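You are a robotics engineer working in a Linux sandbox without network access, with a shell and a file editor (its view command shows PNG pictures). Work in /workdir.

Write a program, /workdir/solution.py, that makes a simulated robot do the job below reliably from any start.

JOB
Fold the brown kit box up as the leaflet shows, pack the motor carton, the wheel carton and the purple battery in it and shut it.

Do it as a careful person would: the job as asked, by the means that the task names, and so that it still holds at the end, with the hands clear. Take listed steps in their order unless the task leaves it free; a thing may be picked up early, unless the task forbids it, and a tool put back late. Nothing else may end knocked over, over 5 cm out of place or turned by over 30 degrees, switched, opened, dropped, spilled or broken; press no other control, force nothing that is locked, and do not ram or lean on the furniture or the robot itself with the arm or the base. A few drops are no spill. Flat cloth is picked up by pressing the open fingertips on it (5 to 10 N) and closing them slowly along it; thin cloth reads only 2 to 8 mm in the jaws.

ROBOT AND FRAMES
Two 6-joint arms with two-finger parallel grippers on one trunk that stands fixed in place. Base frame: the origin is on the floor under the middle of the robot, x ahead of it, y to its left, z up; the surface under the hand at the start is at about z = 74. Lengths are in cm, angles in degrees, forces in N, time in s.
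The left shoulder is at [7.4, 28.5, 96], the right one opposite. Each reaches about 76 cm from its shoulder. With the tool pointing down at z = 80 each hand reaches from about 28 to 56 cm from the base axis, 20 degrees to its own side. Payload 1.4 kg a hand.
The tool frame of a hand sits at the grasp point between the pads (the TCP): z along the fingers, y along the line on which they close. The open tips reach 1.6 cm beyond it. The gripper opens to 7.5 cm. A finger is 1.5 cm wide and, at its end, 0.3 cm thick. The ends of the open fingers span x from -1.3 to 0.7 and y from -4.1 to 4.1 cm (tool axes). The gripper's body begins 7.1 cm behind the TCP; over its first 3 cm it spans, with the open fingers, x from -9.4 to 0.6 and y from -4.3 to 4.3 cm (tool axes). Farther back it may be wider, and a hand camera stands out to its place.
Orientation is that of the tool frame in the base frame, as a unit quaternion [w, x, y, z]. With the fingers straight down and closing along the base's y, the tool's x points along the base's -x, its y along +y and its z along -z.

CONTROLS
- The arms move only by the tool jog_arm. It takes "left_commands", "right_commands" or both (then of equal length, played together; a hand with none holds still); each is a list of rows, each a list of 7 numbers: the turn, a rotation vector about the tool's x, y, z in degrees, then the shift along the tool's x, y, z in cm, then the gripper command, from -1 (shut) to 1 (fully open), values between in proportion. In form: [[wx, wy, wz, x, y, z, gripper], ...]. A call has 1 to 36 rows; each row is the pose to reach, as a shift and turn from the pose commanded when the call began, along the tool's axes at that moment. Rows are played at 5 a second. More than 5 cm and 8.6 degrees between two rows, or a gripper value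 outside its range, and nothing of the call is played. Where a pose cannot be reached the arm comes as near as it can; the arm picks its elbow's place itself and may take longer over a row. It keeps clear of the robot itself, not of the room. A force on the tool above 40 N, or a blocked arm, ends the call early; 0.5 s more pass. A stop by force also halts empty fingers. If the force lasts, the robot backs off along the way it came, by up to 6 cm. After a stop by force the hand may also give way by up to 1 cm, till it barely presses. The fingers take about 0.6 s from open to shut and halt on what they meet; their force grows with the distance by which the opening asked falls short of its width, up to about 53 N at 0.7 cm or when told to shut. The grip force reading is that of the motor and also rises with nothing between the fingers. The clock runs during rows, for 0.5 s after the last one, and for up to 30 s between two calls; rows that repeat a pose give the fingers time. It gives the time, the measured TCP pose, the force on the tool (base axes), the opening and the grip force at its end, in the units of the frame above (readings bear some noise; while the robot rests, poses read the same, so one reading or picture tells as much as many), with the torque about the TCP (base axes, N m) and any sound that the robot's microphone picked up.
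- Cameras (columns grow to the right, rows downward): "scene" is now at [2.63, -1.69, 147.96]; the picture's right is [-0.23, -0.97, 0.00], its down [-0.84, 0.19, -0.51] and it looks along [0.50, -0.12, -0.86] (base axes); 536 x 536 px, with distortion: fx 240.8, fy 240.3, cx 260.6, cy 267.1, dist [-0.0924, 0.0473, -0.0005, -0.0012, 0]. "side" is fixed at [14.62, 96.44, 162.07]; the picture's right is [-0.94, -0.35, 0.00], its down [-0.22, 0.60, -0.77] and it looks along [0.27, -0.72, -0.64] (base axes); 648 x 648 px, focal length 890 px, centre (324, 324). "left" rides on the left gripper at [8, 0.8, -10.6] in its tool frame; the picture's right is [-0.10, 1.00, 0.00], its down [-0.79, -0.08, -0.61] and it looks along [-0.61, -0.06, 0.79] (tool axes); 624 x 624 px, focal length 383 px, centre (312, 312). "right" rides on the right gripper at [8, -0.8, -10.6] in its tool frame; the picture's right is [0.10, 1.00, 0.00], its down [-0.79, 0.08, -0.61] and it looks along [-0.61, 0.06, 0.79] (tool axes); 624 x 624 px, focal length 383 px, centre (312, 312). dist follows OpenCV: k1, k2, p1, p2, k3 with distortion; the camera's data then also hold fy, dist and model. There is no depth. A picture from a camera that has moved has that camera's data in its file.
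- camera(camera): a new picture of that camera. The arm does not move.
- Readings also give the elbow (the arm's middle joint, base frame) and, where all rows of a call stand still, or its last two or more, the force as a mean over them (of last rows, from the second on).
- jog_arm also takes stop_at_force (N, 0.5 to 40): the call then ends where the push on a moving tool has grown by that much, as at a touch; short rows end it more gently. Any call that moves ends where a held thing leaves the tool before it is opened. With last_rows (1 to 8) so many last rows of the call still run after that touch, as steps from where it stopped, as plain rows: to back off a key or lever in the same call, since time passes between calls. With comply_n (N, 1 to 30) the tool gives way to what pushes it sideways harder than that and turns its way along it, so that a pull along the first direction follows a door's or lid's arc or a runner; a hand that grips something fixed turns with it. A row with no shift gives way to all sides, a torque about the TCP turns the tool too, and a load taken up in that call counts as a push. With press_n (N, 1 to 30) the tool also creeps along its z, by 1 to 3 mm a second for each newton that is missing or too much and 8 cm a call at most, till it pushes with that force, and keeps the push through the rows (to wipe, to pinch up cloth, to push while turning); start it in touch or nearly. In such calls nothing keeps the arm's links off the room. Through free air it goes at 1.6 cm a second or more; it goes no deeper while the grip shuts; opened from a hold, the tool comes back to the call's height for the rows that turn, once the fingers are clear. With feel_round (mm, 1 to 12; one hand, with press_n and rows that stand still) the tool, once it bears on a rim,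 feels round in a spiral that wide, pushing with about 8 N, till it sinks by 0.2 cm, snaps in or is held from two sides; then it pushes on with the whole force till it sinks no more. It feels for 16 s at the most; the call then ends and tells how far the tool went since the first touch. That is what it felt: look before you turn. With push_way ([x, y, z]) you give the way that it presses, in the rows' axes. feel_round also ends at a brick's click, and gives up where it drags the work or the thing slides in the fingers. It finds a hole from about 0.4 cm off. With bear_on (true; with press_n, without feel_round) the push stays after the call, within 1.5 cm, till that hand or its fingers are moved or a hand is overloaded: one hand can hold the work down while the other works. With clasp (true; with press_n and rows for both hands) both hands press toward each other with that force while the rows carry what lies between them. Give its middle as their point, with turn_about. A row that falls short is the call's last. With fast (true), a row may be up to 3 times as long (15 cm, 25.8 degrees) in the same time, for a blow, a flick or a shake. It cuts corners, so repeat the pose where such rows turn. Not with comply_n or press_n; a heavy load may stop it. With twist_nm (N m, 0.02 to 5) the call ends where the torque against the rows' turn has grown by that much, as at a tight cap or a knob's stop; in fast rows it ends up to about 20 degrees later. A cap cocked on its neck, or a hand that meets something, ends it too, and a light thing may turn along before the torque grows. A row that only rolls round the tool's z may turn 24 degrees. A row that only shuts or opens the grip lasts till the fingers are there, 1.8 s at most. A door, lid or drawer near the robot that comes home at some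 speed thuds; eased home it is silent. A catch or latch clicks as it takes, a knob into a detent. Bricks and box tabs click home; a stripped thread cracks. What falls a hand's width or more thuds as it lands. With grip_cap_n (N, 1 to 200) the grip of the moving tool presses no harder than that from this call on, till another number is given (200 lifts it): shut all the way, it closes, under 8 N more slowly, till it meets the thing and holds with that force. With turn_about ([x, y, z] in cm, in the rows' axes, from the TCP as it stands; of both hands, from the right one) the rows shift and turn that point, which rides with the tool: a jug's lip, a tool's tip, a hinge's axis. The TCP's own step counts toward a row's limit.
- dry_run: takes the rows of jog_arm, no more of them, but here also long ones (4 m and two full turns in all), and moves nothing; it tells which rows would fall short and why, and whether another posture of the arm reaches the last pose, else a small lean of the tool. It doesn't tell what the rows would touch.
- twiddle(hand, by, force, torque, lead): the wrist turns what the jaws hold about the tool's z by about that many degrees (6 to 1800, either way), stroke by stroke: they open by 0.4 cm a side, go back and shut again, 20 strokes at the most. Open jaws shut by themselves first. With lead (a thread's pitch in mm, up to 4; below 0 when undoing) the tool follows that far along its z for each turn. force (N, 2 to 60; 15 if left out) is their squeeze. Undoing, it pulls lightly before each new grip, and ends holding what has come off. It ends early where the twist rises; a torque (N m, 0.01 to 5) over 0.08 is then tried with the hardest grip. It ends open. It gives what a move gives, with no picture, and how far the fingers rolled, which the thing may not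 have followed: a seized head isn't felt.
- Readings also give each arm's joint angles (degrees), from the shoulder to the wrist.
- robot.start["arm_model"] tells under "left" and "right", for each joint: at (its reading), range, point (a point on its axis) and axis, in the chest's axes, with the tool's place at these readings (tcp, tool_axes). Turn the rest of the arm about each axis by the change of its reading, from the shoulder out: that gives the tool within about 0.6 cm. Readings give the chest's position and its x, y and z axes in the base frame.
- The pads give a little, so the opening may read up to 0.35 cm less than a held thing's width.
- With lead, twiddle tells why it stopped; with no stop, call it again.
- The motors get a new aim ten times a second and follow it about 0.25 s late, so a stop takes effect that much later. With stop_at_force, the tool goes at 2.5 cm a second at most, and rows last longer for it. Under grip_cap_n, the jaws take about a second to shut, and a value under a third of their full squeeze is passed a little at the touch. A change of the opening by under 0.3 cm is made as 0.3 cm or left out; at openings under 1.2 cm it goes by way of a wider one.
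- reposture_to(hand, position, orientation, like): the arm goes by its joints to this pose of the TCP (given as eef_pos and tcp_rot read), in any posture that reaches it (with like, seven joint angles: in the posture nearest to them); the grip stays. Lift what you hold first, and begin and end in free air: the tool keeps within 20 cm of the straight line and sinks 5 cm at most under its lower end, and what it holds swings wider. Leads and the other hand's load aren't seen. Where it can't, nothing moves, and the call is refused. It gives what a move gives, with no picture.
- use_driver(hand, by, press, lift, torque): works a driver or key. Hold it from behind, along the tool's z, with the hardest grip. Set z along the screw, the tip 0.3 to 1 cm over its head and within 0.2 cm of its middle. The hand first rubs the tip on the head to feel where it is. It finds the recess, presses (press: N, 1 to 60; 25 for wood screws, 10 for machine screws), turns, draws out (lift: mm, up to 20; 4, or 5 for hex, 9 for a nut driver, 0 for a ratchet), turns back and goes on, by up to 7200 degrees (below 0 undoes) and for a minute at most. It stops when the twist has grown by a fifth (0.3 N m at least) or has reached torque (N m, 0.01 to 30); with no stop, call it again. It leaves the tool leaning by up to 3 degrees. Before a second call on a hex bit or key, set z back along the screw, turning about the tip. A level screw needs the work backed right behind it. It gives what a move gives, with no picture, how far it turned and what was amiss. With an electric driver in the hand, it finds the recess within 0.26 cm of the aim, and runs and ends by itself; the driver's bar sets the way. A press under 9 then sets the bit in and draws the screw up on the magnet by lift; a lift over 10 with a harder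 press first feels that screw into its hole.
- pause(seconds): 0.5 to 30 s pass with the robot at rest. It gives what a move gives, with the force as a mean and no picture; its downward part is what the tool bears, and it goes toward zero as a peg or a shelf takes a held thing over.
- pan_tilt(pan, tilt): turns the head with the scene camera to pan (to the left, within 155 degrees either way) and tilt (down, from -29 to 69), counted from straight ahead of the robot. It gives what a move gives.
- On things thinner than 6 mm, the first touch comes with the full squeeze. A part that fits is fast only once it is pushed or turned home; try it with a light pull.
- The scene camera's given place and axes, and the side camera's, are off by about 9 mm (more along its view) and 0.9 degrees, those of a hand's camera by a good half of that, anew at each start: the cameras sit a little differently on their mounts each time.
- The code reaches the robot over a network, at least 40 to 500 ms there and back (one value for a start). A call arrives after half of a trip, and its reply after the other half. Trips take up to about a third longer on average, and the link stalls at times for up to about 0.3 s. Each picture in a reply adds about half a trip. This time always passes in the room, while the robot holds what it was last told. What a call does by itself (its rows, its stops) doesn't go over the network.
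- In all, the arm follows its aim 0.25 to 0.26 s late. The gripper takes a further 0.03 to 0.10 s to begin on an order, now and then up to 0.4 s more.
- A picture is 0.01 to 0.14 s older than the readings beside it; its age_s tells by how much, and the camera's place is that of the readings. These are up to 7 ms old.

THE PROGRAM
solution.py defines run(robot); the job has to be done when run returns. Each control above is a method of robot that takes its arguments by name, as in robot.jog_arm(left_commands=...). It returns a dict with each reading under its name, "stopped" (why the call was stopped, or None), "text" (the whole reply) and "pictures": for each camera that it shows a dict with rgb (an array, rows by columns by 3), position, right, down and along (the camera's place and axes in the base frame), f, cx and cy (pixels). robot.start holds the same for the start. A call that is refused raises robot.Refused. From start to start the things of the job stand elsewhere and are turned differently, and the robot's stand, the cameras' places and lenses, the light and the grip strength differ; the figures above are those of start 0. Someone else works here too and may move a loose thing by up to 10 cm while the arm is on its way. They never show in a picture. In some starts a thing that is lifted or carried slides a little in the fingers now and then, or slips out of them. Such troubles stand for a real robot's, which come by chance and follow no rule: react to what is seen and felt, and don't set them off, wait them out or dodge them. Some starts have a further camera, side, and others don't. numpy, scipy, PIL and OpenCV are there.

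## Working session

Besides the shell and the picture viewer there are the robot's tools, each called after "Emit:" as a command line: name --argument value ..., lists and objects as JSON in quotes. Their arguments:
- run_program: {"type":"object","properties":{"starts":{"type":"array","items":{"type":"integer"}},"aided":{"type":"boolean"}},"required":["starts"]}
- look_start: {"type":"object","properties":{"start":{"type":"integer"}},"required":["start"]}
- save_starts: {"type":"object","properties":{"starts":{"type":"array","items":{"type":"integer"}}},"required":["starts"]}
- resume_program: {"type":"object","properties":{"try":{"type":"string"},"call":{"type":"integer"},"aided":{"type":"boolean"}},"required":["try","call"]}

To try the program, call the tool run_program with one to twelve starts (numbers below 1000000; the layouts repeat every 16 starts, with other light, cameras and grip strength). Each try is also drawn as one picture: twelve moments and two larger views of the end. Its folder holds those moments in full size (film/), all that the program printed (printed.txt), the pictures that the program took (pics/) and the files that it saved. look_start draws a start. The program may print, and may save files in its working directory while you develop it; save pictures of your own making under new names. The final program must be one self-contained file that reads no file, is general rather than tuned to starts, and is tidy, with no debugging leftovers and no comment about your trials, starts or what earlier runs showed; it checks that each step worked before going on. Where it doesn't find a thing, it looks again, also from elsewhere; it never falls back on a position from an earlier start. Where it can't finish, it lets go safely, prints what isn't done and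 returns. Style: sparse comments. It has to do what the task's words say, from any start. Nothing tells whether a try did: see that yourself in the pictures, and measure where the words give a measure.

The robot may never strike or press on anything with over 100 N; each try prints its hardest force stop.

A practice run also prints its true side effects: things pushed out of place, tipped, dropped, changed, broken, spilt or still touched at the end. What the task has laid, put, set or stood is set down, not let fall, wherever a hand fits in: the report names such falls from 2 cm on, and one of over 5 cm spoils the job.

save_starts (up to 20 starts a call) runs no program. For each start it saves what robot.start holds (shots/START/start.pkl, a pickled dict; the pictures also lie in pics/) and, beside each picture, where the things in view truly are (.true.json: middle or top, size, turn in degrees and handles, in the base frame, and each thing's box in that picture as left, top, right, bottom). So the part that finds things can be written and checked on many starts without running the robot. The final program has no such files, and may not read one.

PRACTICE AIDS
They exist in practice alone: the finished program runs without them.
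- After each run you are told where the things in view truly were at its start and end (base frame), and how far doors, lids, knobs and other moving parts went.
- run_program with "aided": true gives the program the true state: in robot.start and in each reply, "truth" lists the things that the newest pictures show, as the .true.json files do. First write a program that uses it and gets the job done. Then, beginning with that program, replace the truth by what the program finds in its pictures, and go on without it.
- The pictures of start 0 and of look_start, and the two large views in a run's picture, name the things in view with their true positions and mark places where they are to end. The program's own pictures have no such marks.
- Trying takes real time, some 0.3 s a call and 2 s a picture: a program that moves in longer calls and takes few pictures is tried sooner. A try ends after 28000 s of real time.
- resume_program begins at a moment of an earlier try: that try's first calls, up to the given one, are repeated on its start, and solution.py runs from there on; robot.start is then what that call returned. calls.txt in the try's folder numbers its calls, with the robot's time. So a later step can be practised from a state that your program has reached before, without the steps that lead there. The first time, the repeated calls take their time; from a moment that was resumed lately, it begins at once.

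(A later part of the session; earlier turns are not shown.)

```bash
cd /workdir && cat dev/see.py dev/debug.py dev/main.py
```

```text
class View:
    """A picture with its camera; R holds the camera's right, down and along as columns."""
    def __init__(s, pic):
        s.rgb = pic['rgb']
        s.p, s.R = np.array(pic['position'], float), np.array([pic['right'], pic['down'], pic['along']], float).T
        s.K = np.array([[pic['f'], 0, pic['cx']], [0, pic.get('fy', pic['f']), pic['cy']], [0, 0, 1]], float)
        if 'dist' in pic:
            s.rgb = cv2.undistort(s.rgb, s.K, np.array(pic['dist'], float))
        c = cv2.GaussianBlur(s.rgb.astype(np.float32), (0, 0), 0.6)
        s.grey = np.log(c[..., :2].mean(2) + 10)
        s.free = np.ones(s.grey.shape, np.uint8)

    def project(s, P, pose=None):
        p, R = pose or (s.p, s.R)
        q = (P - p) @ R
        return q[..., :2] / np.maximum(q[..., 2:], 1e-3) * s.K.diagonal()[:2] + s.K[:2, 2]

    def ground(s, uv, z):
        d = np.concatenate([(uv - s.K[:2, 2]) / s.K.diagonal()[:2], np.ones_like(uv[..., :1])], -1) @ s.R.T
        return s.p + d * (z - s.p[2]) / d[..., 2:]

    def sample(s, image, uv):
        flat = uv.reshape(len(uv), -1, 2).astype(np.float32)
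        return cv2.remap(image, flat, None, cv2.INTER_LINEAR, borderMode=cv2.BORDER_CONSTANT).reshape(uv.shape[:-1])


def placed(angles):
    F = frames(angles)
    R = np.array([F[n][0] for n in NAMES])[SITE_PANEL]
    t = np.array([F[n][1] for n in NAMES])[SITE_PANEL]
    return F, R, np.einsum('nij,nj->ni', R, SITE_AT) + t


class Edges:
    """How well the picture shows each piece of edge, at offsets across its expected place."""
    def __init__(s, view, pose, angles, reach, which=None):
        eye = pose[0]
        F, R, P = placed(angles)
        half, up = np.einsum('nij,nj->ni', R, SITE_HALF), R[:, :, 2]
        out = np.cross(half, up)
        out /= np.linalg.norm(out, axis=1, keepdims=True)
        look = eye - P
        face = np.sign((look * up).sum(1))
        crease = SITE_CHILD >= 0
        bend = np.array([angles.get(n, 0.0) for n in NAMES])[SITE_CHILD] * crease
        shows = ~crease & ((look * out).sum(1) > 0)
        s.lift = np.where(shows, 0, face * CARD / 2)[:, None] * up
        s.lift -= (crease * face * CARD / 2 * np.tan(np.radians(np.clip(bend, 0, 100)) / 2))[:, None] * out
        P = P + s.lift
        uv = view.project(P, pose)
        along = (view.project(P + half, pose) - view.project(P - half, pose)) / 2
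        length = np.linalg.norm(along, axis=1)
        normal = along[:, ::-1] * [-1, 1] / (length[:, None] + 1e-6)
        across = lambda d: abs(((view.project(P + d, pose) - uv) * normal).sum(1))
        width = np.where(crease, across(0.3 * out), shows * across(CARD / 2 * up))
        ok = (((P - eye) @ pose[1][:, 2]) > 4) & (length > 1.5) & (view.sample(view.free, uv) > 0)
        ok &= ~crease | (abs((look * up).sum(1)) > 0.15 * np.linalg.norm(look, axis=1))
        if which is not None:
            ok &= which
        ok[ok] = ~hidden(F, eye, P[ok])
        s.view, s.ids = view, np.flatnonzero(ok)
        s.uv, s.normal, s.lift = uv[ok], normal[ok], s.lift[ok]
        s.offsets = np.arange(-reach, reach + 0.1, 0.5)
        if not ok.any():
            s.odds = np.zeros((0, len(s.offsets)))
            return
        pad = 16
        steps = np.arange(-reach - pad / 2, reach + pad / 2 + 0.1, 0.5)
        grid = (s.uv[:, None, None] + steps[:, None, None] * s.normal[:, None, None]
                + np.linspace(-0.85, 0.85, 9)[:, None] * along[ok][:, None, None])
        strips, seen = view.sample(view.grey, grid), view.sample(view.free, grid).min(2) > 0
        grey, rough = strips.mean(2), strips.std(2)
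        rows, mid = np.arange(len(grey))[:, None], np.arange(len(s.offsets)) + pad
        at = lambda k, of=grey: of[rows, mid + k]
        flank = np.clip(np.round(2 * width[ok] + 3), 4, pad).astype(int)[:, None]
        core = np.clip(np.round(width[ok]), 1, 4).astype(int)[:, None]
        line = np.minimum(at(flank), at(-flank)) - (at(core) + at(0) + at(-core)) / 3
        step = abs(at(2) + at(3) - at(-2) - at(-3) - 0.3 * (at(8) - at(-8))) / 2
        flat = (crease & (bend < 20))[ok, None]
        sure = (shows & (width > 0.6))[ok, None]
        strength = np.where(flat, line / 0.018, np.where(sure, np.maximum(line / 0.05, np.minimum(step / 0.04, 0.8)),
                                                         np.maximum(line / 0.05, step / 0.025)))
        strength = np.maximum(strength, 0)
        odds = 0.05 + strength ** 2 / (1 + strength ** 2) * (1 + 0.15 * np.minimum(strength, 6))
        flutes = at(0, rough) - np.maximum(at(flank, rough), at(-flank, rough))
        odds += sure * np.clip(flutes / 0.05 - 0.4, 0, 3)
        s.odds = np.where(at(0, seen) & at(flank, seen) & at(-flank, seen), odds, 0.2)

    def shift(s, pose, P):
        return ((s.view.project(P[s.ids] + s.lift, pose) - s.uv) * s.normal).sum(1)

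    def match(s, shift, sigma):
        """The likely offset of each piece near the given one, and its weight."""
        near = np.exp(-0.5 * ((s.offsets - shift[:, None]) / sigma) ** 2)
        w = near * s.odds ** 2
        total = w.sum(1) + 1e-9
        level = total / (near.sum(1) + 1e-9)
        return (w * s.offsets).sum(1) / total, level / (level + 0.1)

    def score(s, shift):
        k = np.clip(np.round((shift - s.offsets[0]) * 2), 0, len(s.offsets) - 1).astype(int)
        return np.log(s.odds[np.arange(len(k)), k] / 0.2)


def refine(views, state, x0, spread, sigmas=(6, 4, 3, 2, 1.5, 1), which=None):
    """Fits x to the edges in the views; state(x) gives each camera's pose in the box's frame, and the angles."""
    x = np.array(x0, float)
    for sigma in sigmas:
        poses, angles = state(x)
        edges = [Edges(v, p, angles, np.ceil(3 * sigma + 2), which) for v, p in zip(views, poses)]

        def shifts(x):
            poses, angles = state(x)
            P = placed(angles)[2]
            return [e.shift(p, P) for e, p in zip(edges, poses)]
        zero = np.concatenate(shifts(x))
        J = np.array([np.concatenate(shifts(x + 0.01 * d)) - zero for d in np.eye(len(x))]).T / 0.01
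        cuts, dx = np.cumsum([len(e.ids) for e in edges])[:-1], np.zeros(len(x))
        for _ in range(8):
            now = np.split(J @ dx, cuts)
            aim, w = map(np.concatenate, zip(*[e.match(d, sigma) for e, d in zip(edges, now)]))
            w = w / (1.0 + 0.3 * sigma ** 2)
            info = J.T @ (J * w[:, None])
            new = np.linalg.solve(info + np.diag(spread ** -2.0), J.T @ (w * aim) + (x0 - x) / spread ** 2)
            dx += 1.5 * (new - dx)
        x += dx
    scores = [e.score(d) for e, d in zip(edges, np.split(J @ dx, cuts))]
    return x, info, edges, scores


def cardish(view):
    """Leaves out of the view what is not coloured like card or wood."""
    c = cv2.GaussianBlur(view.rgb.astype(np.float32), (0, 0), 1.5)
    warm = (c[..., 0] - c[..., 2]) / (c[..., 0] + 8)
    other = cv2.morphologyEx((warm < 0.3).astype(np.uint8), cv2.MORPH_OPEN, np.ones((7, 7)))
    view.free = 1 - cv2.dilate(other, np.ones((7, 7)))
    return view


def search(view, middle, reach, yaws, scale, count=4):
    """The likeliest places (x, y, yaw) of the flat blank within reach of middle."""
    n = cv2.getOptimalDFTSize(int(2 * (reach + 36) * scale))
    axis = (np.arange(n) - n // 2) / scale
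    P = np.stack([*np.meshgrid(middle[0] + axis, middle[1] + axis), np.full((n, n), middle[2] + CARD)], -1)
    uv = view.project(P)
    seen = cv2.erode(view.sample(view.free, uv) * ((P - view.p) @ view.R[:, 2] > 3), np.ones((5, 5)))
    g = cv2.GaussianBlur(view.sample(cv2.GaussianBlur(view.grey, (0, 0), 0.1 + scale / 4), uv), (0, 0), 0.3 * scale)
    xx, yy, xy = (cv2.Sobel(g, -1, *d, ksize=3) for d in ((2, 0), (0, 2), (1, 1)))
    lines = (xx - yy + 2j * xy) * (xx + yy > 0) * seen
    lines /= abs(lines) + 4 * np.median(abs(lines[lines != 0])) if lines.any() else 1
    spectrum = fft2(lines.astype(np.complex64))
    at = np.concatenate([SITE_AT + t * SITE_HALF for t in (-0.75, -0.25, 0.25, 0.75)]) @ [1, 1j, 0]
    way = np.tile(SITE_HALF @ [1, 1j, 0], 4)
    near = abs(axis) <= reach
    found = []
    for yaw in yaws:
        turn = np.exp(1j * np.radians(yaw))
        q, pattern = at * turn * scale, np.zeros((n, n), np.complex64)
        np.add.at(pattern, (np.round(q.imag).astype(int), np.round(q.real).astype(int)), -(way * turn) ** 2 / abs(way))
        fit = ifft2(spectrum * fft2(pattern).conj()).real[near][:, near]
        i, j = np.unravel_index(fit.argmax(), fit.shape)
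        found.append((fit[i, j], middle[0] + axis[near][j], middle[1] + axis[near][i], yaw))
    best = []
    for _, *x in sorted(found, reverse=True):
        if all((abs(np.subtract(x, b)) > (2, 2, 3)).any() for b in best):
            best.append(np.array(x))
    return best[:count]


import builtins, pickle, time, base64, zlib, traceback
np.set_printoptions(suppress=True, linewidth=220, precision=2)
_out = open('out.txt', 'w')
def print(*a):
    builtins.print(*a, file=_out, flush=True)

class D:
    T, fresh, log, pics, calls, clock, last, cps = {}, [], [], [], 0, 0.0, None, {}

def _back():
    t = D.T['brown kit box']
    q = (V(*D.T['lid']['centre']) - t['centre']) @ rot(Z, t['yaw']) @ rot(X, t['tilt'])
    def miss(b):
        R, o = frames({'back wall': b, 'lid': D.T['lid']['now']})['lid']
        return np.linalg.norm((R @ V(0, 21.625, 0.15) + o - (0, 0, 0.15) - q)[1:])
    D.T['back wall'] = dict(D.T.get('back wall', {}), now=float(min(np.arange(-45, 100, 0.5), key=miss)))

def _note(r):
    for t in r.get('truth') or []:
        D.T[t['name'].replace('brown kit box ', '')] = t
    D.fresh = [t['name'].replace('brown kit box ', '') for t in r.get('truth') or []]
    if 'brown kit box' in D.fresh:
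        _sides()
        if 'lid' in D.fresh and 'back wall' not in D.fresh: _back(); D.fresh.append('back wall')
    if 'clock' in r: D.clock = r['clock']
    if 'left_eef_pos' in r: D.last = r

_call = Body.call
def _logged(s, control, **kw):
    r = _call(s, control, **kw)
    D.calls += 1
    _note(r)
    D.log.append((D.calls, control, {k: v for k, v in r.items() if k not in ('pictures', 'truth', 'text')}))
    if control == 'camera' and D.mock: D.pics.append({})
    elif control == 'camera':
        pic = dict(r['pictures'][kw['camera']]); pic['rgb'] = cv2.imencode('.png', pic['rgb'], [cv2.IMWRITE_PNG_COMPRESSION, 1])[1]
        with open('pics.pkl', 'ab') as f:
            D.pics.append(dict(call=D.calls, cam=kw['camera'], at=f.tell())); pickle.dump((pic, np.packbits(getattr(s.arm.get(kw['camera']), 'blind', False))), f)
    else:
        for line in r['text'].split('\n'):
            k = line.split(':')[0]
            if not (k.startswith(('left_', 'right_', 'chest', 'head', 'clock')) or 'joints allow' in k or 'so far' in k):
                print('   !!', D.calls, line)
    return r
Body.call = _logged

def _sides():
    t = D.T['brown kit box']; R = rot(Z, t['yaw']) @ rot(X, t['tilt'] * (t['tilt'] > 1.5))
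    for side, sg in (('left', -1), ('right', 1)):
        for e in (' front ear', ' back ear'):
            if side + ' side' not in D.fresh and side + e in D.fresh:
                q, a = (V(*D.T[side + e]['pivot']) - t['centre']) @ R, V(*D.T[side + e]['axis']) @ R
                a = a * np.sign(a[0] * (q[0] - sg * 9.15) + a[2] * q[2])
                D.T[side + ' side'] = dict(now=math.degrees(math.atan2(a[2], sg * a[0]))); D.fresh.append(side + ' side')

def true_box(box):
    t = D.T['brown kit box']
    tilt = t['tilt'] if t['tilt'] > 1.5 else 0
    box.move(*(V(*t['centre']) + rot(Z, t['yaw']) @ V(0, 8.8 * (1 - cos(tilt)) + 0.15 * sin(tilt), 0))[:2], t['yaw'], tilt)
    for n in NAMES[1:]:
        if n in D.fresh and 'now' in D.T[n]: box.angles[n] = D.T[n]['now']

SHORT = {n: ''.join(w[0] for w in n.split()).upper() for n in NAMES}
SHORT.update({'lid': 'LID', 'lid flap': 'FLAP'})
def state(body, box, tag='', *hands):
    t = D.T.get('brown kit box')
    msg = f"[{D.calls} {D.clock:.0f}s] {tag}:"
    if t:
        d = box.local(V(*t['centre']) + (*D.gauge[:2], 0))
        msg += f" box {d[0]:.1f} {d[1]:.1f} {d[2]:.1f} y{(t['yaw'] + D.gauge[2] - box.place[2] + 180) % 360 - 180:.0f} t{t['tilt']:.0f} | " + ' '.join(f"{SHORT[n]} {D.T[n]['now']:.0f}" for n in NAMES if n in D.fresh and not (box.angles['inner wall'] > 85 and n in LOCKED and abs(D.T[n]['now'] - LOCKED[n]) < 4) and 'now' in D.T[n] and abs(D.T[n]['now']) > 2.5)
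    f = lambda v: ','.join(f'{x:.1f}' for x in v)
    for h in hands:
        a = body.arm[h]
        msg += f" | {h[0]} {f(box.local(a.place()))} e {f((a.place() - a.aim.p) @ box.R)} F {','.join(f'{x:.0f}' for x in a.force() @ box.R)} g {a.gap:.1f}/{D.last[h + '_gripper_force']:.0f}"
    print(msg)
    D.cps[D.calls] = snapshot(body, box)

def snapshot(body, box):
    arms = {h: dict(vars(a), aim=dict(vars(a.aim)), table=None, blind=np.packbits(a.blind)) for h, a in body.arm.items()}
    return zlib.compress(pickle.dumps(dict(arms=arms, box=vars(box), calls=D.calls, T=D.T, gauge=D.gauge, clicks=body.clicks, head=body.head, table=D.table and vars(D.table), items=[vars(i) for i in D.items])), 1)

def restore(robot):
    S = pickle.loads(zlib.decompress(base64.b64decode(SAVED)))
    body = Body.__new__(Body); body.robot = robot; body.arm = {}; body.head = S.get('head'); body.clicks = S.get('clicks', 0)
    for h, d in S['arms'].items():
        a = body.arm[h] = Arm.__new__(Arm); a.unsure = True; a.blind = False; a.table = None; a.lens = V(7.96, 0.78 * SIDE[h], -10.67); vars(a).update(d); a.aim = Aim(**d['aim'])
        if getattr(a.blind, 'dtype', 0) == np.uint8: a.blind = np.unpackbits(a.blind).reshape(624, 624) > 0 if len(a.blind) > 1 else False
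    box = Box(0, 0, 0); vars(box).update(S['box']); box.tries = collections.Counter(box.tries)
    D.calls, D.T, D.gauge = S['calls'], S['T'], S.get('gauge', np.zeros(3))
    D.table = Table.__new__(Table); vars(D.table).update(S.get('table') or dict(edge=23, things=np.zeros((0, 2))))
    if not hasattr(D.table, 'foot'): D.table.foot = np.full(len(Table.ys), D.table.things[D.table.things[:, 1] > 0, 0].min(initial=61))
    if len(D.table.foot) < len(Table.ys): D.table.foot = np.r_[D.table.foot, np.full(len(Table.ys) - len(D.table.foot), 200)]
    body.use(D.table)
    D.items = [Item(n) for n in ITEMS]
    for i, d in zip(D.items, S.get('items', ())): vars(i).update(d)
    if 'lid' in D.T: _back()
    if type(robot).__name__ == 'Mock': robot.resume(body, D.T)
    return body, box

def begin(robot):
    body = Body(robot)
    D.items = [Item(n) for n in ITEMS]
    if MOCK(body):
        for h in HANDS: body.settle(h, PARKED[h])
        box = Box(0, 0, 0); true_box(box); D.table = Table.__new__(Table); vars(D.table).update(robot.table)
        body.use(D.table)
    else:
        box = survey(body); D.table = body.table
        print('edge', D.table.edge, 'end', D.table.end, 'foot', D.table.foot[60::20], [a.offset.round(1) for a in body.arm.values()])
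    if D.T: t = D.T['brown kit box']; D.gauge = box.place - (*t['centre'][:2], t['yaw']); print('gauge', D.gauge)
    return body, box

def run(robot):
    _note(robot.start); D.mock = type(robot).__name__ == 'Mock'
    D.side = 'side' in robot.start.get('pictures', {}) or globals().get('HAS_SIDE')
    body = None
    try:
        body, box = restore(robot) if 'SAVED' in globals() else begin(robot)
        if type(robot).__name__ == 'Mock': robot.body, robot.box = body, box
        D.box = box
        exp(body, box)
    except Trouble as e:
        print('FAILED', e, [f'{f.name}:{f.lineno}' for f in traceback.extract_tb(e.__traceback__)][1:4])
        if body: state(body, box, 'at failure', *HANDS)
    finally:
        dump(); import resource; print('peak MB', resource.getrusage(0).ru_maxrss // 1024, 'cpu', round(time.process_time()))

def dump():
    pickle.dump((D.log, D.pics, D.looks), open('log.pkl', 'wb'))
    pickle.dump(D.cps, open('cps.pkl', 'wb'))

MOCK = lambda body: type(body.robot).__name__ == 'Mock'
D.table, D.items, D.looks, D.step, D.gauge = None, [], [], '', np.zeros(3)

def begin_step(body, box, name, arguments, items):
    D.step = name
    box.tries[name] -= 1; D.cps[D.calls] = snapshot(body, box); box.tries[name] += 1
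    print(f'## {D.calls} {name}', *[np.round(a, 1) for a in arguments if isinstance(a, (float, int, np.ndarray))])
    if not D.mock: dump()
    return any(name.startswith(k) for k in P.get('stop', ()))

_view = Body.view
def _viewed(s, camera):
    v = _view(s, camera); v.seen = list(D.fresh); v.index = len(D.pics) - 1; D.pics[-1]['pose'] = v.p, v.R
    return v
Body.view = _viewed

def keep(box, kind, views):
    D.fresh = list({n for v in views for n in v.seen})
    D.looks.append(dict(kind=kind, step=D.step, call=D.calls, pics=[v.index for v in views], box=pickle.loads(pickle.dumps(vars(box))), items=[dict(vars(i)) for i in D.items],
                        truth={n: D.T[n] for n in D.fresh}, gauge=D.gauge))

def note_look(body, box, found, quality, views):
    keep(box, 'box', views); D.box = box
    t = found.moved(*found.place)
    if D.T: true_box(t); t.move(*(t.place + D.gauge))
    locked = found.angles['inner wall'] > 85 and t.angles['inner wall'] > 85
    show = lambda n, a, b: f"{SHORT[n]} {a:.0f}" + (f"(TRUE {b:.0f})" if abs(a - b) > 5.5 else '')
    print(f"[{D.calls} {D.clock:.0f}s] look q {quality:.2f} at {found.place.round(1)} moved {(found.place - box.place).round(1)}" + (f" ERR {(found.place - t.place).round(1)}" if off(found, t.place, 1.5, 2) else ''),
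          ' '.join(show(n, a, t.angles[n]) for n, a in found.angles.items() if max(abs(a), abs(t.angles[n])) > 5.5 and not (locked and n in LOCKED)))

def note_item(item, fill, x, size, views):
    if len(views) < 3: keep(D.box, item.name, views)
    t = D.T.get(item.name)
    if len(views) > 2 and not item.laid and (not fill or tuple(size) == ITEMS[item.name]): return
    print(f'     sight {item.name} {fill:.2f}', *([x[:2].round(1), round(20 * x[2]), size if tuple(size) != ITEMS[item.name] else ''] if fill else []), *(['err', (x[:2] - t['centre'][:2] - D.gauge[:2]).round(1), round((20 * x[2] - t['yaw'] - D.gauge[2] + 45) % 90 - 45), 'z', t['foot_top_z'], 't', t['tilt']] if t and fill else []))

_look, _sight = look, Item.sight
def look(body, box, before, trouble):
    if not MOCK(body): return _look(body, box, before, trouble)
    take_views(body, box, (5, -7))
def _sighted(s, views, table):
    if not D.mock: return _sight(s, views, table)
    if s.foot is None and views: t = D.T[s.name]; s.foot, s.yaw = V(*t['centre'][:2], 74.3), t['yaw']
    return 1 if s.foot is not None else 0
Item.sight = _sighted


def shut(box):
    return slope(box) > 172 and box.angles['back wall'] > 80


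def tray_place(body, box):
    """Where the blank should lie for the next fold, with room for the hands; None if it lies well."""
    near, far = box.angles['left side'], box.angles['right side']
    room = (-14, -20 if min(near, far) < 72 else -22.5), (np.interp(far, (35, 50, 75), (17, 15.5, 13.2)), 34)
    return body.table.spot(box, 38.5, 12, 8 if far < 72 and near < 12 else 13.5, *room)


def tray_step(body, box):
    """The next step while the front wall is not rolled over."""
    A, goal = box.angles, tray_place(body, box)
    if goal is not None:
        return tow if A['right side'] > 72 else drag, goal
    for side, start in (('right', start_far_side), ('left', start_near_side)):
        if A[side + ' side'] < 12:
            return start,
        if A[side + ' side'] < 86 - 3 * box.tries['bend side ' + side] and A[side + ' front ear'] < 45:
            return raise_side if A[side + ' side'] < 36 else bend_side, side
    for side in HANDS:
        if A[side + ' front ear'] < 83 - 3 * box.tries['fold front ear ' + side]:
            return fold_front_ear, side
    return (start_front,) if A['front wall'] < 10 else (roll_front,)


def lid_step(body, box):
    """The next step till the lid is ready to be shut."""
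    A = box.angles
    if min(A['left back ear'], A['right back ear']) < (84 if box.tries['fold back ears'] < 3 and A['back wall'] < 15 else 78):
        return fold_back_ears,
    for side in HANDS:
        if A[side + ' lid wing'] < 42:
            return (raise_back,) if slope(box) < 25 or A['lid flap'] > 30 else (fold_wing, side)
    for side in HANDS:
        if A[side + ' lid wing'] < 89.5:
            return press_wing, side
    if slope(box) < 25:
        return raise_back,
    if A['lid flap'] < 58:
        return fold_flap,


def packing_step(body, box, items):
    goal = body.table.spot(box, 38, 7, 11, (-12, -14), (12, 30))
    if goal is not None:
        return move_box, goal
    for item in items:
        if not item.packed(box):
            return pack, item, items
    return shut_lid,


def next_step(body, box, items):
    if box.angles['inner wall'] < 85:
        return tray_step(body, box)
    if body.clicks < 2 and box.tries['lock front'] < 2:
        return lock_front,
    if not shut(box):
        return lid_step(body, box) or packing_step(body, box, items)


def work(body):
    box = survey(body)
    items = [Item(name) for name in ITEMS]
    proceed(body, box, items)


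def proceed(body, box, items):
    while step := next_step(body, box, items):
        action, *arguments = step
        name = ' '.join([action.__name__.replace('_', ' ')] + [str(a) for a in arguments if isinstance(a, (str, Item))])
        box.tries[name] += 1
        box.shoves = box.shoves + 1 if action in (drag, tow, move_box) else 0
        if box.tries[name] > (20 if box.shoves else 8 if action is start_far_side else 5):
            raise Trouble(f'could not {name}')
        if begin_step(body, box, name, arguments, items): return  #DEV
        before, trouble = dict(box.angles), False
        try:
            action(body, box, *arguments)
        except Trouble as why:
            print(f'{name}: {why}')
            body.recover()
            box.move(*box.place)
            trouble = True
        views = look(body, box, before, trouble)
        if box.angles['lid flap'] > 45 and not shut(box):
            for item in items:
                if not item.sight(views, body.table) and box.tries['pack ' + item.name] < 3:
                    item.foot = None
```

```bash
cd /workdir && cat dev/sight.py dev/item.py dev/pack.py
```

```text
PARKED = {'left': Aim((27, 42, 98), DOWN, OPEN), 'right': Aim((27, -32, 98), DOWN, OPEN)}


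class Box:
    """Where the box is believed to stand, and how far each panel is folded."""
    def __init__(s, *place):
        s.angles, s.tries, s.shoves = {n: 0.0 for n in NAMES[1:]}, collections.Counter(), 0
        s.move(*place)

    def move(s, x, y, yaw, tilt=0.0):
        """The tilt is about the front wall's foot."""
        s.place, s.tilt, s.R = V(x, y, yaw), tilt, rot(Z, yaw) @ rot(X, tilt)
        s.o = V(x, y, TABLE) + (s.R - rot(Z, yaw)) @ V(0, 8.8, 0)

    def moved(s, *place):
        other = Box(*place)
        other.angles, other.tries, other.shoves = dict(s.angles), s.tries, s.shoves
        return other

    def way_to(s, goal):
        here = V(*s.place, s.tilt)
        return [s.moved(*(here + (V(*goal, 0)[:4] - here) * t)) for t in np.linspace(0, 1, 6)[1:]]

    def folded(s, angles):
        other = s.moved(*s.place, s.tilt)
        other.angles.update(angles)
        return other

    def outline(s):
        return placed(s.angles)[2] @ s.R.T + s.o

    def at(s, *uvw):
        return s.o + s.R @ np.ravel(uvw)

    def local(s, p):
        return (p - s.o) @ s.R

    def aim(s, p, R, gap=0.0, F=(0, 0, 0), at=TIP):
        return Aim(s.at(p), s.R @ R, gap, s.R @ F, at)


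def off(box, goal, reach, turn):
    d = box.place - goal[:3]
    return np.hypot(*d[:2]) > reach or abs((d[2] + 180) % 360 - 180) > turn


def fit_blank(view, guesses, spread, sigmas):
    """The camera's pose over the flat blank: score, pose, and the information on shifts and turns about a point ahead of it."""
    best = None
    ahead = view.R[:, 2] * 15
    for x, y, yaw in guesses:
        B = rot(Z, yaw)
        pivot, arm, R = B.T @ (view.p + ahead - (x, y, TABLE)), -B.T @ ahead, B.T @ view.R
        state = lambda d: ([(pivot + d[:3] + turned(d[3:]) @ arm, turned(d[3:]) @ R)], {})
        d, info, _, (score,) = refine([view], state, np.zeros(6), spread, sigmas)
        if best is None or score.sum() > best[0].sum():
            best = score, state(d)[0][0], info
    return best if len(best[0]) > 50 and best[0].mean() > 0.85 else None


def find_blank(body):
    """The flat blank as the scene camera places it, the view, and that camera's pose in the blank's frame."""
    for pan, tilt in ((None, None), (10, 55), (-10, 62), (25, 62)):
        if pan is not None:
            body.call('pan_tilt', pan=pan, tilt=tilt)
        view = body.view('scene')
        guesses = search(view, V(42, 8, TABLE), 26, np.arange(-180, 180, 2), 3)
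        fit = fit_blank(view, guesses, V(3, 3, 1, 0.7, 0.7, 3), (2, 1.5, 1, 1))
        if fit:
            p, R = fit[1]
            yaw = rotvec(view.R @ R.T)[2]
            aside = rot(Z, yaw) @ (p - R[:, 2] * p[2] / R[2, 2])
            return Box(*(view.ground(view.K[:2, 2], TABLE) - aside)[:2], yaw), view, fit[1]
    raise Trouble('the flat box was not found')


def fingertips(arm, views):
    """The ends of the open fingers in the picture and on the tool. The hand is dark in every view, and is masked from now on."""
    red = np.max([cv2.GaussianBlur(v.rgb[..., 0].astype(np.float32), (0, 0), 0.5) for v in views], 0)
    arm.blind = cv2.dilate((red < 0.58 * np.median(red[:len(red) // 3])).astype(np.uint8), np.ones((11, 11))) > 0
    ends, found = np.array([(0.5, s * (OPEN / 2 + 0.15), 1.55) for s in (-1, 1)]), []
    for corner in views[0].project(ends, views[0].eye).astype(int) - 40:
        w = cv2.resize(red[corner[1]:corner[1] + 90, corner[0]:corner[0] + 80], None, fx=4, fy=4, interpolation=cv2.INTER_CUBIC)
        dark = w < (np.percentile(w[200:], 5) + np.median(w[:200])) / 2
        labels = cv2.connectedComponents(cv2.morphologyEx(dark.astype(np.uint8), cv2.MORPH_OPEN, np.ones((9, 9))))[1]
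        ys, xs = np.nonzero(labels == np.bincount(labels[-1], minlength=2)[1:].argmax() + 1)
        if not len(ys):
            raise Trouble('a fingertip does not show in its camera')
        found.append(corner + V(xs[ys < ys.min() + 16].mean() + 0.5, ys.min()) / 4 - 0.5)
    return np.array(found), ends


def survey_poses(arm, box, count):
    """Poses over the blank that differ widely in their joints, the first looking straight down."""
    poses = []
    for v, out, across, roll in itertools.product((-6, 8), (0.1, 0.5, 0.9), (-0.5, 0, 0.5), (-90, -45, 0, 45, 90)):
        target = box.at(0, v, 0)
        radial = unit(target - (6, 30 * SIDE[arm.name], TABLE))
        R = tool(radial * out + np.cross(Z, radial) * across - Z, rot(Z, roll) @ -radial)
        aim = Aim(target - R[:, 2] * 11 / math.sqrt(-R[2, 2]) - R[:, 0] * 2, R, OPEN)
        parts = aim.p + np.array([(8, 0, -12), (-9, 0, -12), (0, 0, -20)]) @ R.T
        if arm.free(aim, 12) and parts[:, 0].min() > 24 and parts[:, 2].min() > TABLE + 10:
            poses.append((aim, arm.joints(aim), (R @ V(-0.3, 0, 0.95))[2]))
    if len(poses) < count:
        raise Trouble(f'the box is out of the {arm.name} hand\'s reach')
    chosen = [min(poses, key=lambda p: p[2])]
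    while len(chosen) < count:
        chosen.append(max(poses, key=lambda p: min(np.linalg.norm((p[1] - c[1]) * (2, 2, 2, 1, 1, 0.6)) for c in chosen)))
    return [c[0] for c in chosen]


def adjust(body, box, rough, sightings, tips):
    """Fits the joints' errors, the cameras' mounts and the blank's place to all that was seen."""
    def misses(x):
        B, out = rot(Z, x[2]), [(x[:3] - rough) / (1.5, 1.5, 0.9)]
        for h, errors in zip(HANDS, x[3:].reshape(2, 12)):
            out.append(errors / np.repeat([3.5, 0.5, 0.5], [6, 3, 3]))
            for view, (p, R), weight in sightings[h]:
                P, C = view.arm.camera(view.q, view.eye, errors[:6], errors[6:])
                P, C = B.T @ (P - (*x[:2], TABLE)), B.T @ C
                out.append(weight @ np.r_[P + 15 * C[:, 2] - p - 15 * R[:, 2], rotvec(C @ R.T)])
            if h in tips:
                view, pixels, ends = tips[h]
                out.append((view.project(ends, (view.eye[0] + errors[6:9], turned(errors[9:]) @ view.eye[1])) - pixels).ravel())
        return np.concatenate(out)
    x = np.concatenate([box.place] + [np.r_[a.offset, a.mount] for a in body.arm.values()])
    x = least_squares(misses, x, loss='soft_l1', f_scale=2.0, x_scale='jac', max_nfev=30).x
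    box.move(*x[:3])
    for arm, errors in zip(body.arm.values(), x[3:].reshape(2, 12)):
        arm.offset, arm.mount = errors[:6], errors[6:]
        arm.aim = Aim(*fk(arm.name, arm.sent - arm.way * arm.slack + arm.sag + arm.offset), arm.aim.gap, at=np.zeros(3)).on(TIP)
    return misses(x)


def calibrate(body, box):
    rough, sightings, tips = box.place, {h: [] for h in HANDS}, {}
    for h, arm in body.arm.items():
        views = []
        for aim in survey_poses(arm, box, 10):
            body.swing(**{h: aim})
            view = body.view(h)
            views.append(view)
            fit = fit_blank(view, [box.place], V(1, 1, 1, 2, 2, 2), (6, 4, 3, 2, 1.5, 1)) if sightings[h] else None
            fit = fit or fit_blank(view, search(view, box.o, 7, box.place[2] + np.arange(-12, 13, 1.5), 4), V(3, 3, 3, 6, 6, 3), (10, 8, 6, 4, 3, 2, 1.5, 1, 1))
            if fit:
                noise = np.linalg.inv(fit[2] + 1e-3 * np.eye(6)) + np.diag(np.repeat([0.12, 0.3], 3) ** 2)
                sightings[h].append((view, fit[1], np.linalg.cholesky(np.linalg.inv(noise)).T))
                if len(sightings[h]) >= 6:
                    tips[h] = (view, *fingertips(arm, views))
                m = adjust(body, box, rough, sightings, tips)
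                print(h, len(fit[0]), round(fit[0].mean(), 2), 'rms', np.sqrt((m ** 2).mean()).round(2), arm.offset.round(1), arm.mount.round(2), box.place.round(2))  #DEV
            else: print(h, 'missed')  #DEV
            if h in tips:
                break
        else:
            raise Trouble(f'the {h} camera did not make out the flat box')
        body.swing(**{h: PARKED[h]})


class Table:
    """The x of the table's near edge and of the leaflet's foot, the y of its right end, and the places that other things cover."""
    ys = np.arange(-62, 66, 0.5)

    def __init__(s, view, box):
        P = np.stack(np.broadcast_arrays(*np.meshgrid(np.arange(12, 80, 0.5), s.ys), TABLE), -1)
        red, blue = (view.sample(view.rgb[..., k].astype(np.float32), view.project(P)) + 8 for k in (0, 2))
        warm = 1 - blue / red
        usual = lambda a: np.median(a[(abs(P[..., 0] - box.o[0]) < 8) & (warm > 0.25)])
        wood = (warm > 0.7 * usual(warm)) & (red > 0.4 * usual(red))
        uncovered = (abs(box.local(P)[..., :2] - (0, 7.4)) > (15.5, 28)).any(-1) & (P[..., 1] > -42)
        rise = np.maximum(cv2.filter2D(red - blue, -1, V(-1, -1, 0, 1, 1)[None]), 0) * uncovered
        lines = itertools.product(np.arange(12, 56, 0.5), np.arange(-0.16, 0.161, 0.01))
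        column, _ = max(lines, key=lambda l: rise[np.arange(len(s.ys)), np.round(l[0] + l[1] * (s.ys - 12)).astype(int)].sum())
        s.edge = max(P[0, 0, 0] + column / 2, STAND[0] + 6)
        bare = ((warm > 0.85 * usual(warm)) & wood & (P[..., 0] > s.edge)).sum(1) > 12
        s.end = s.ys[s.ys < -38][~bare[s.ys < -38]].max(initial=-62)
        beside = (P[..., 0] > s.edge + 1) & (abs(P[..., 1] - 5) < 41) & (abs(box.local(P)[..., :2] - (0, 7.4)) > (12, 25)).any(-1)
        solid = lambda mask: cv2.morphologyEx((mask & beside).astype(np.uint8), cv2.MORPH_OPEN, np.ones((3, 3))) > 0
        white = solid((warm < 0.7 * usual(warm)) & (blue > 1.3 * usual(blue)) & (P[..., 0] > 44))
        s.things = P[solid(warm < 0.1) | white][:, :2]
        labels = cv2.connectedComponents(white.astype(np.uint8))[1]
        leaflet = labels == np.bincount(labels[white], minlength=2)[1:].argmax() + 1
        s.foot = cv2.erode(np.where(leaflet, P[..., 0], 200).min(1), np.ones((17, 1))).ravel()

    def clearance(s, points):
        """How far the points keep from a wall at the table's end and from the leaflet, which leans back and is 27 cm high."""
        x, y, z = (points - TABLE * Z).T
        return np.minimum(np.maximum((np.interp(y, s.ys, s.foot) - x) * 0.88 + z * 0.47, z - 27), y - s.end + 3)

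    def gap(s, place, low, high):
        """How far the things keep from a rectangle in the frame of a box at that place; below zero if they reach into it."""
        q = (s.things - place[:2]) @ rot(Z, place[2])[:2, :2]
        return np.maximum(low - q, q - high).max(1).min(initial=9)

    def spot(s, box, x, y, near, low, high):
        """The place closest to (x, y) that lies `near` behind the edge and has the rectangle free; None if the box stands about as well."""
        def cost(p, spare=0.0):
            short = np.maximum(V(s.edge + near - p[0], -s.gap(p, low, high)) + spare, 0)
            return ((p[0] - x) / 3) ** 2 + ((p[1] - y) / 3.5) ** 2 + (((p[2] + 180) % 360 - 180) / 5) ** 2 + (short * (short + 1.5)).sum()
        best = min((V(a, b, 0) for a in np.arange(32, 46.1, 0.5) for b in np.arange(4, 19.1, 0.5)), key=lambda p: cost(p, 0.6))
        return best if cost(box.place) > cost(best) + 1.5 + 1.5 * box.shoves ** 2 else None


def survey(body):
    """Finds the blank and draws it to where it will be folded; there it serves to calibrate the arms and the cameras."""
    for h in HANDS:
        body.settle(h, PARKED[h])
    for _ in range(12):
        box, view, _ = find_blank(body)
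        body.use(Table(view, box))
        before, goal = box.place, tray_place(body, box)
        print('scene', before, goal)  #DEV
        try:
            if goal is not None and off(box, goal, 3, 9):
                drag(body, box, goal)
            else:
                calibrate(body, box)
                again, view, (p, R) = find_blank(body)
                if not off(again, before, 0.8, 1.5):
                    body.head = view.p, view.R = box.at(p), box.R @ R
                    body.use(Table(view, box))
                    return box
        except Trouble as why:
            print(f'survey: {why}')
            body.recover()
        body.swing(**PARKED)
    raise Trouble('the flat box could not be brought into reach and measured')


ITEMS = {'motor carton': (6.2, 3.2, 3.0), 'wheel carton': (4.4, 4.4, 2.4), 'purple battery': (4.8, 2.6, 1.7)}
CUBE = np.array(list(itertools.product((-0.5, 0.5), (-0.5, 0.5), (0, 1))))


def hues(view):
    """How much redder and bluer than the wood each pixel is, and where the colour of each thing shows."""
    c = np.log(cv2.GaussianBlur(view.rgb.astype(np.float32), (0, 0), 1.1 if view.arm else 0.7) + 8)
    hue = c[..., ::2] - c[..., 1:2]
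    red, blue = np.moveaxis(hue - np.median(hue[view.free > 0], 0), 2, 0)
    masks = (red > 0.33) & (blue < 0.45), (blue < -0.4) & (abs(red) < 0.17), (blue > 0.48) & (red > -0.15)
    return red, blue, {name: mask & ~view.blind for name, mask in zip(ITEMS, masks)}


def hull(shape, points):
    return cv2.fillConvexPoly(np.zeros(shape, np.uint8), cv2.convexHull(np.round(points * 8).astype(np.int32)), 1, shift=3)


class Item:
    """A thing to pack: its length, width and height as it lies, the middle of its underside, and its turn."""
    def __init__(s, name):
        s.name, s.size, s.foot, s.yaw, s.laid = name, V(*ITEMS[name]), None, 0.0, False

    def __str__(s):
        return s.name

    def corners(s):
        return s.foot + CUBE * s.size @ rot(Z, s.yaw).T

    def top(s):
        return s.foot + np.array(list(itertools.product(*[np.linspace(-0.5, 0.5, 6)] * 2, [1]))) * s.size @ rot(Z, s.yaw).T

    def packed(s, box):
        """Whether it was set down in the box, clear of where wings and flap go; after some tries it is enough that it lies inside."""
        lenient = box.tries['pack ' + s.name] > 3
        return s.foot is not None and (s.laid or lenient) and (abs(box.local(s.corners())[:, :2] - (0, 0.4)) < V(7.9, 7) + lenient).all()

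    def patch(s, view, mask, table):
        """The middle of the largest patch of its colour on the table, if there is one."""
        P = np.stack(np.broadcast_arrays(*np.meshgrid(np.arange(table.edge - 2, 76, 0.25), np.arange(table.end - 3, 48, 0.25)), TABLE + 2), -1)
        shown = view.sample(mask.astype(np.float32), view.project(P)) * ((P - view.p) @ view.R[:, 2] > 5)
        dense = cv2.GaussianBlur(shown, (0, 0), 7)
        if dense.max() > 0.05:
            near = P[(shown > 0.3) & (np.linalg.norm(P - P.reshape(-1, 3)[dense.argmax()], axis=2) < 7)]
            return np.percentile(near, (3, 97), axis=0).mean(0) if len(near) else None

    def fit(s, view, table):
        """Fits its outline to what differs from the surroundings in a view: how fully that fills it, its place and its size."""
        red, blue, masks = hues(view)
        point = s.patch(view, masks[s.name], table)
        coloured = point is not None
        if not coloured:
            point = s.foot
        if point is None or (point - view.p) @ view.R[:, 2] < 12:
            return 0, None, None
        around = lambda r: view.project(V(*point[:2], TABLE) + CUBE * (2 * r, 2 * r, 3))
        low, high = around(6).min(0).astype(int), around(6).max(0).astype(int)
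        pixels = np.stack(np.meshgrid(*map(np.arange, low, high)), -1)
        crop = lambda image: view.sample(image.astype(np.float32), pixels)
        bins = tuple(np.clip((crop(c) + 1.6) * 25, 0, 79).astype(int) for c in (red, blue))
        shown = crop(np.ones_like(red) * ~view.blind)
        ring = shown * (hull(shown.shape, around(3.8) - low) == 0)
        usual = np.zeros((80, 80))
        np.add.at(usual, bins, ring / max(ring.sum(), 1))
        odds = np.clip(np.log(0.004 / (cv2.GaussianBlur(usual, (0, 0), 0.8)[bins] + 1e-9)), -0.8, 0.8) * shown
        odds[crop(sum(masks.values())) > 0] = -1
        own = np.argwhere((cv2.morphologyEx(crop(masks[s.name]), cv2.MORPH_OPEN, np.ones((2, 2))) > 0) & (hull(shown.shape, around(5) - low) > 0))
        if len(own):
            odds[hull(odds.shape, own[:, ::-1]) > 0] = 1

        def cover(x, size):
            corners = view.project(V(*x[:2], TABLE + CARD) + CUBE * size @ rot(Z, 20 * x[2]).T) - low
            return hull(odds.shape, corners) + 2 * hull(odds.shape, corners[1::2])
        cost = lambda x, size: -(odds * cover(x, size)).sum()
        a, b, c = ITEMS[s.name]
        fits = []
        for size, share in (V(a, b, c), 1), (V(a, c, b), 0.9), (V(b, c, a), 0.85):
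            for x in sorted((V(*point[:2], turn) for turn in np.arange(0, 9, 0.75)), key=lambda x: cost(x, size))[:3]:
                fit = minimize(cost, x, (size,), 'Nelder-Mead', options=dict(initial_simplex=x + 0.8 * np.eye(4, 3), xatol=0.04, fatol=np.inf))
                fits.append((fit.fun * share, len(fits), fit.x, size))
        _, _, x, size = min(fits)
        fill = -cost(x, size) / max(cover(x, size).sum(), 1)
        return (max(fill, 0.05) if coloured else fill * (fill > 0.5)) * (1 if view.arm else 0.6), x, size

    def sight(s, views, table):
        """Takes its place from the view that shows it best, and tells how well that is. A poor view only counts if it has moved."""
        fill, x, size = max((s.fit(view, table) for view in views), key=lambda found: found[0])
        note_item(s, fill, x, size, views)  #DEV
        if fill > 0.4 or fill and (s.foot is None or np.linalg.norm(x[:2] - s.foot[:2]) > 3.5):
            s.foot, s.yaw, s.size = V(*x[:2], TABLE + CARD), 20 * x[2], size
        return fill


SPOTS = {'motor carton': (3.8, 0.8), 'wheel carton': (-3.4, 3.2), 'purple battery': (-3.4, -2.8)}


def item_grip(point, heading, tilt, gap, side=0.0):
    """The jaws about a thing on the surface at that point, with the fingers pointing along the heading and down."""
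    ahead = rot(Z, heading) @ X
    return Aim(point + 1.15 * Z, rot(ahead, side) @ tool(ahead * sin(tilt) - Z * cos(tilt), -ahead), gap, at=V(-0.2, 0, 1.0))


def crowding(grip, obstacles):
    """How many of the points lie where the fingers go."""
    x, y, z = ((obstacles - grip.tcp) @ grip.R).T
    return ((z < 1.9) & (x < 1.1) & (x > 0.93 * z - 3.2) & (abs(abs(y) - grip.gap / 2 - 0.25) < 0.7)).sum()


def choose_grip(arm, item, obstacles):
    """The grip on the thing that is in reach, least crowded and least askew, and the width that it shuts on."""
    options = []
    for quarter, tilt, side, spare in itertools.product(range(4), (22, 29, 36), (0, 9, -9, 18, -18), (2.4, 1.2)):
        width = item.size[1 - quarter % 2]
        grip = item_grip(item.foot, item.yaw + 90 * quarter, tilt, min(width + spare, OPEN), side)
        room = min(arm.room(grip), arm.room(grip.shifted(8 * Z)))
        cost = abs(side) / 9 + (tilt - 22) / 14 + 0.2 * width + 2 * (width > 5.5) - spare + max(12 - room, 0) / 3
        cost += 2 * min(crowding(grip, obstacles), 3) + 5 * (not arm.free(grip)) + 0.5 * (np.linalg.norm(rotvec(arm.aim.R.T @ grip.R)) > 25)
        options.append((cost, len(options), grip, width))
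    return min(options)[2:]


def choose_spot(box, item, width, others):
    """The free place in the box that is nearest to the one meant for the thing."""
    half, taken = V(width, item.size[:2].sum() - width) / 2, box.local(others)[:, :2]
    shifts = np.array(list(itertools.product(np.arange(-10, 10.1, 0.5), repeat=2)))
    spots = [p for p in SPOTS[item.name] + shifts if (abs(p - (0, 0.4)) + half < (7.3, 6.1)).all()]
    cost = lambda p: (abs(taken - p) < half + (1.5, 0.7)).all(1).sum() + 0.1 * np.linalg.norm(p - SPOTS[item.name])
    return box.at(*min(spots, key=cost), CARD)


def find(body, box, item):
    """Looks over the table from several places till the thing shows."""
    for x, y, heading in (33, -27, 0), (30, -30, -35), (41, -22, 10), (30, -8, 20), (*box.at(0, -12, 0)[:2], 80):
        ahead = rot(Z, heading) @ X
        body.swing(right=Aim((x, y, TABLE + 22), tool(0.25 * ahead - Z, -ahead), OPEN))
        if item.sight([body.view('right'), body.view('scene')], body.table):
            return
    raise Trouble(f'the {item} was not found')


def approach(body, box, item, others):
    """Brings the right hand over the thing till it is seen to lie where the fingers will go down."""
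    arm, walls, fill = body.arm['right'], box.outline(), 0
    for _ in range(6):
        if item.foot is None:
            find(body, box, item)
        grip, width = choose_grip(arm, item, np.vstack([walls[walls[:, 2] > TABLE + 1.2], others]))
        above = grip.shifted(-3 * grip.R[:, 2] + 5 * Z)
        if fill > 0.3 and np.linalg.norm(arm.aim.tcp - above.tcp) < 2.5 and np.linalg.norm(rotvec(arm.aim.R.T @ above.R)) < 25:
            return grip, width
        body.swing(right=above.but(gap=OPEN))
        fill = item.sight([body.view('right')], body.table)
        if not fill:
            item.foot = None
    raise Trouble(f'the {item} could not be made out')


def pack(body, box, item, items):
    arm = body.arm['right']
    others = np.vstack([np.zeros((0, 3))] + [other.top() for other in items if other is not item and other.foot is not None])
    grip, width = approach(body, box, item, others)
    if item.packed(box):
        return
    item.laid, held = False, grip.but(gap=0)
    holds = lambda: abs(arm.gap - width + 0.1) < 0.7
    body.go(right=[grip.shifted(4 * Z), grip], step=1.2, hold=1)
    body.go(right=held, hold=6, grip_cap_n=30)
    state(body, box, f'gripped {width}', 'right')  #DEV
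    spot = choose_spot(box, item, width, others)
    down = item_grip(spot, box.place[2] + 90, 24, 0)
    try:
        for aims, options in (held.shifted(7 * Z), {}), (down.shifted(7.5 * Z), {'by_joints': True}), ([down.shifted(Z), down.but(F=-3 * Z)], {'step': 0.8}):
            if holds():
                body.go(right=aims, hold=2, **options)
    except Trouble:
        if holds():
            body.go(right=[arm.aim.but(gap=0).shifted(2 * Z), held.shifted(7 * Z), held], hold=2)
        raise
    state(body, box, 'set', 'right')  #DEV
    if not holds():
        raise Trouble(f'the {item} is not in the fingers')
    free = down.but(gap=min(width + 1.4, OPEN))
    body.go(right=[down, free, free, free.shifted(4 * Z), free.shifted(8 * Z)], rows=2, grip_cap_n=200)
    item.foot, item.yaw, item.laid = spot, box.place[2] + 90 * (width == item.size[1]), True
```

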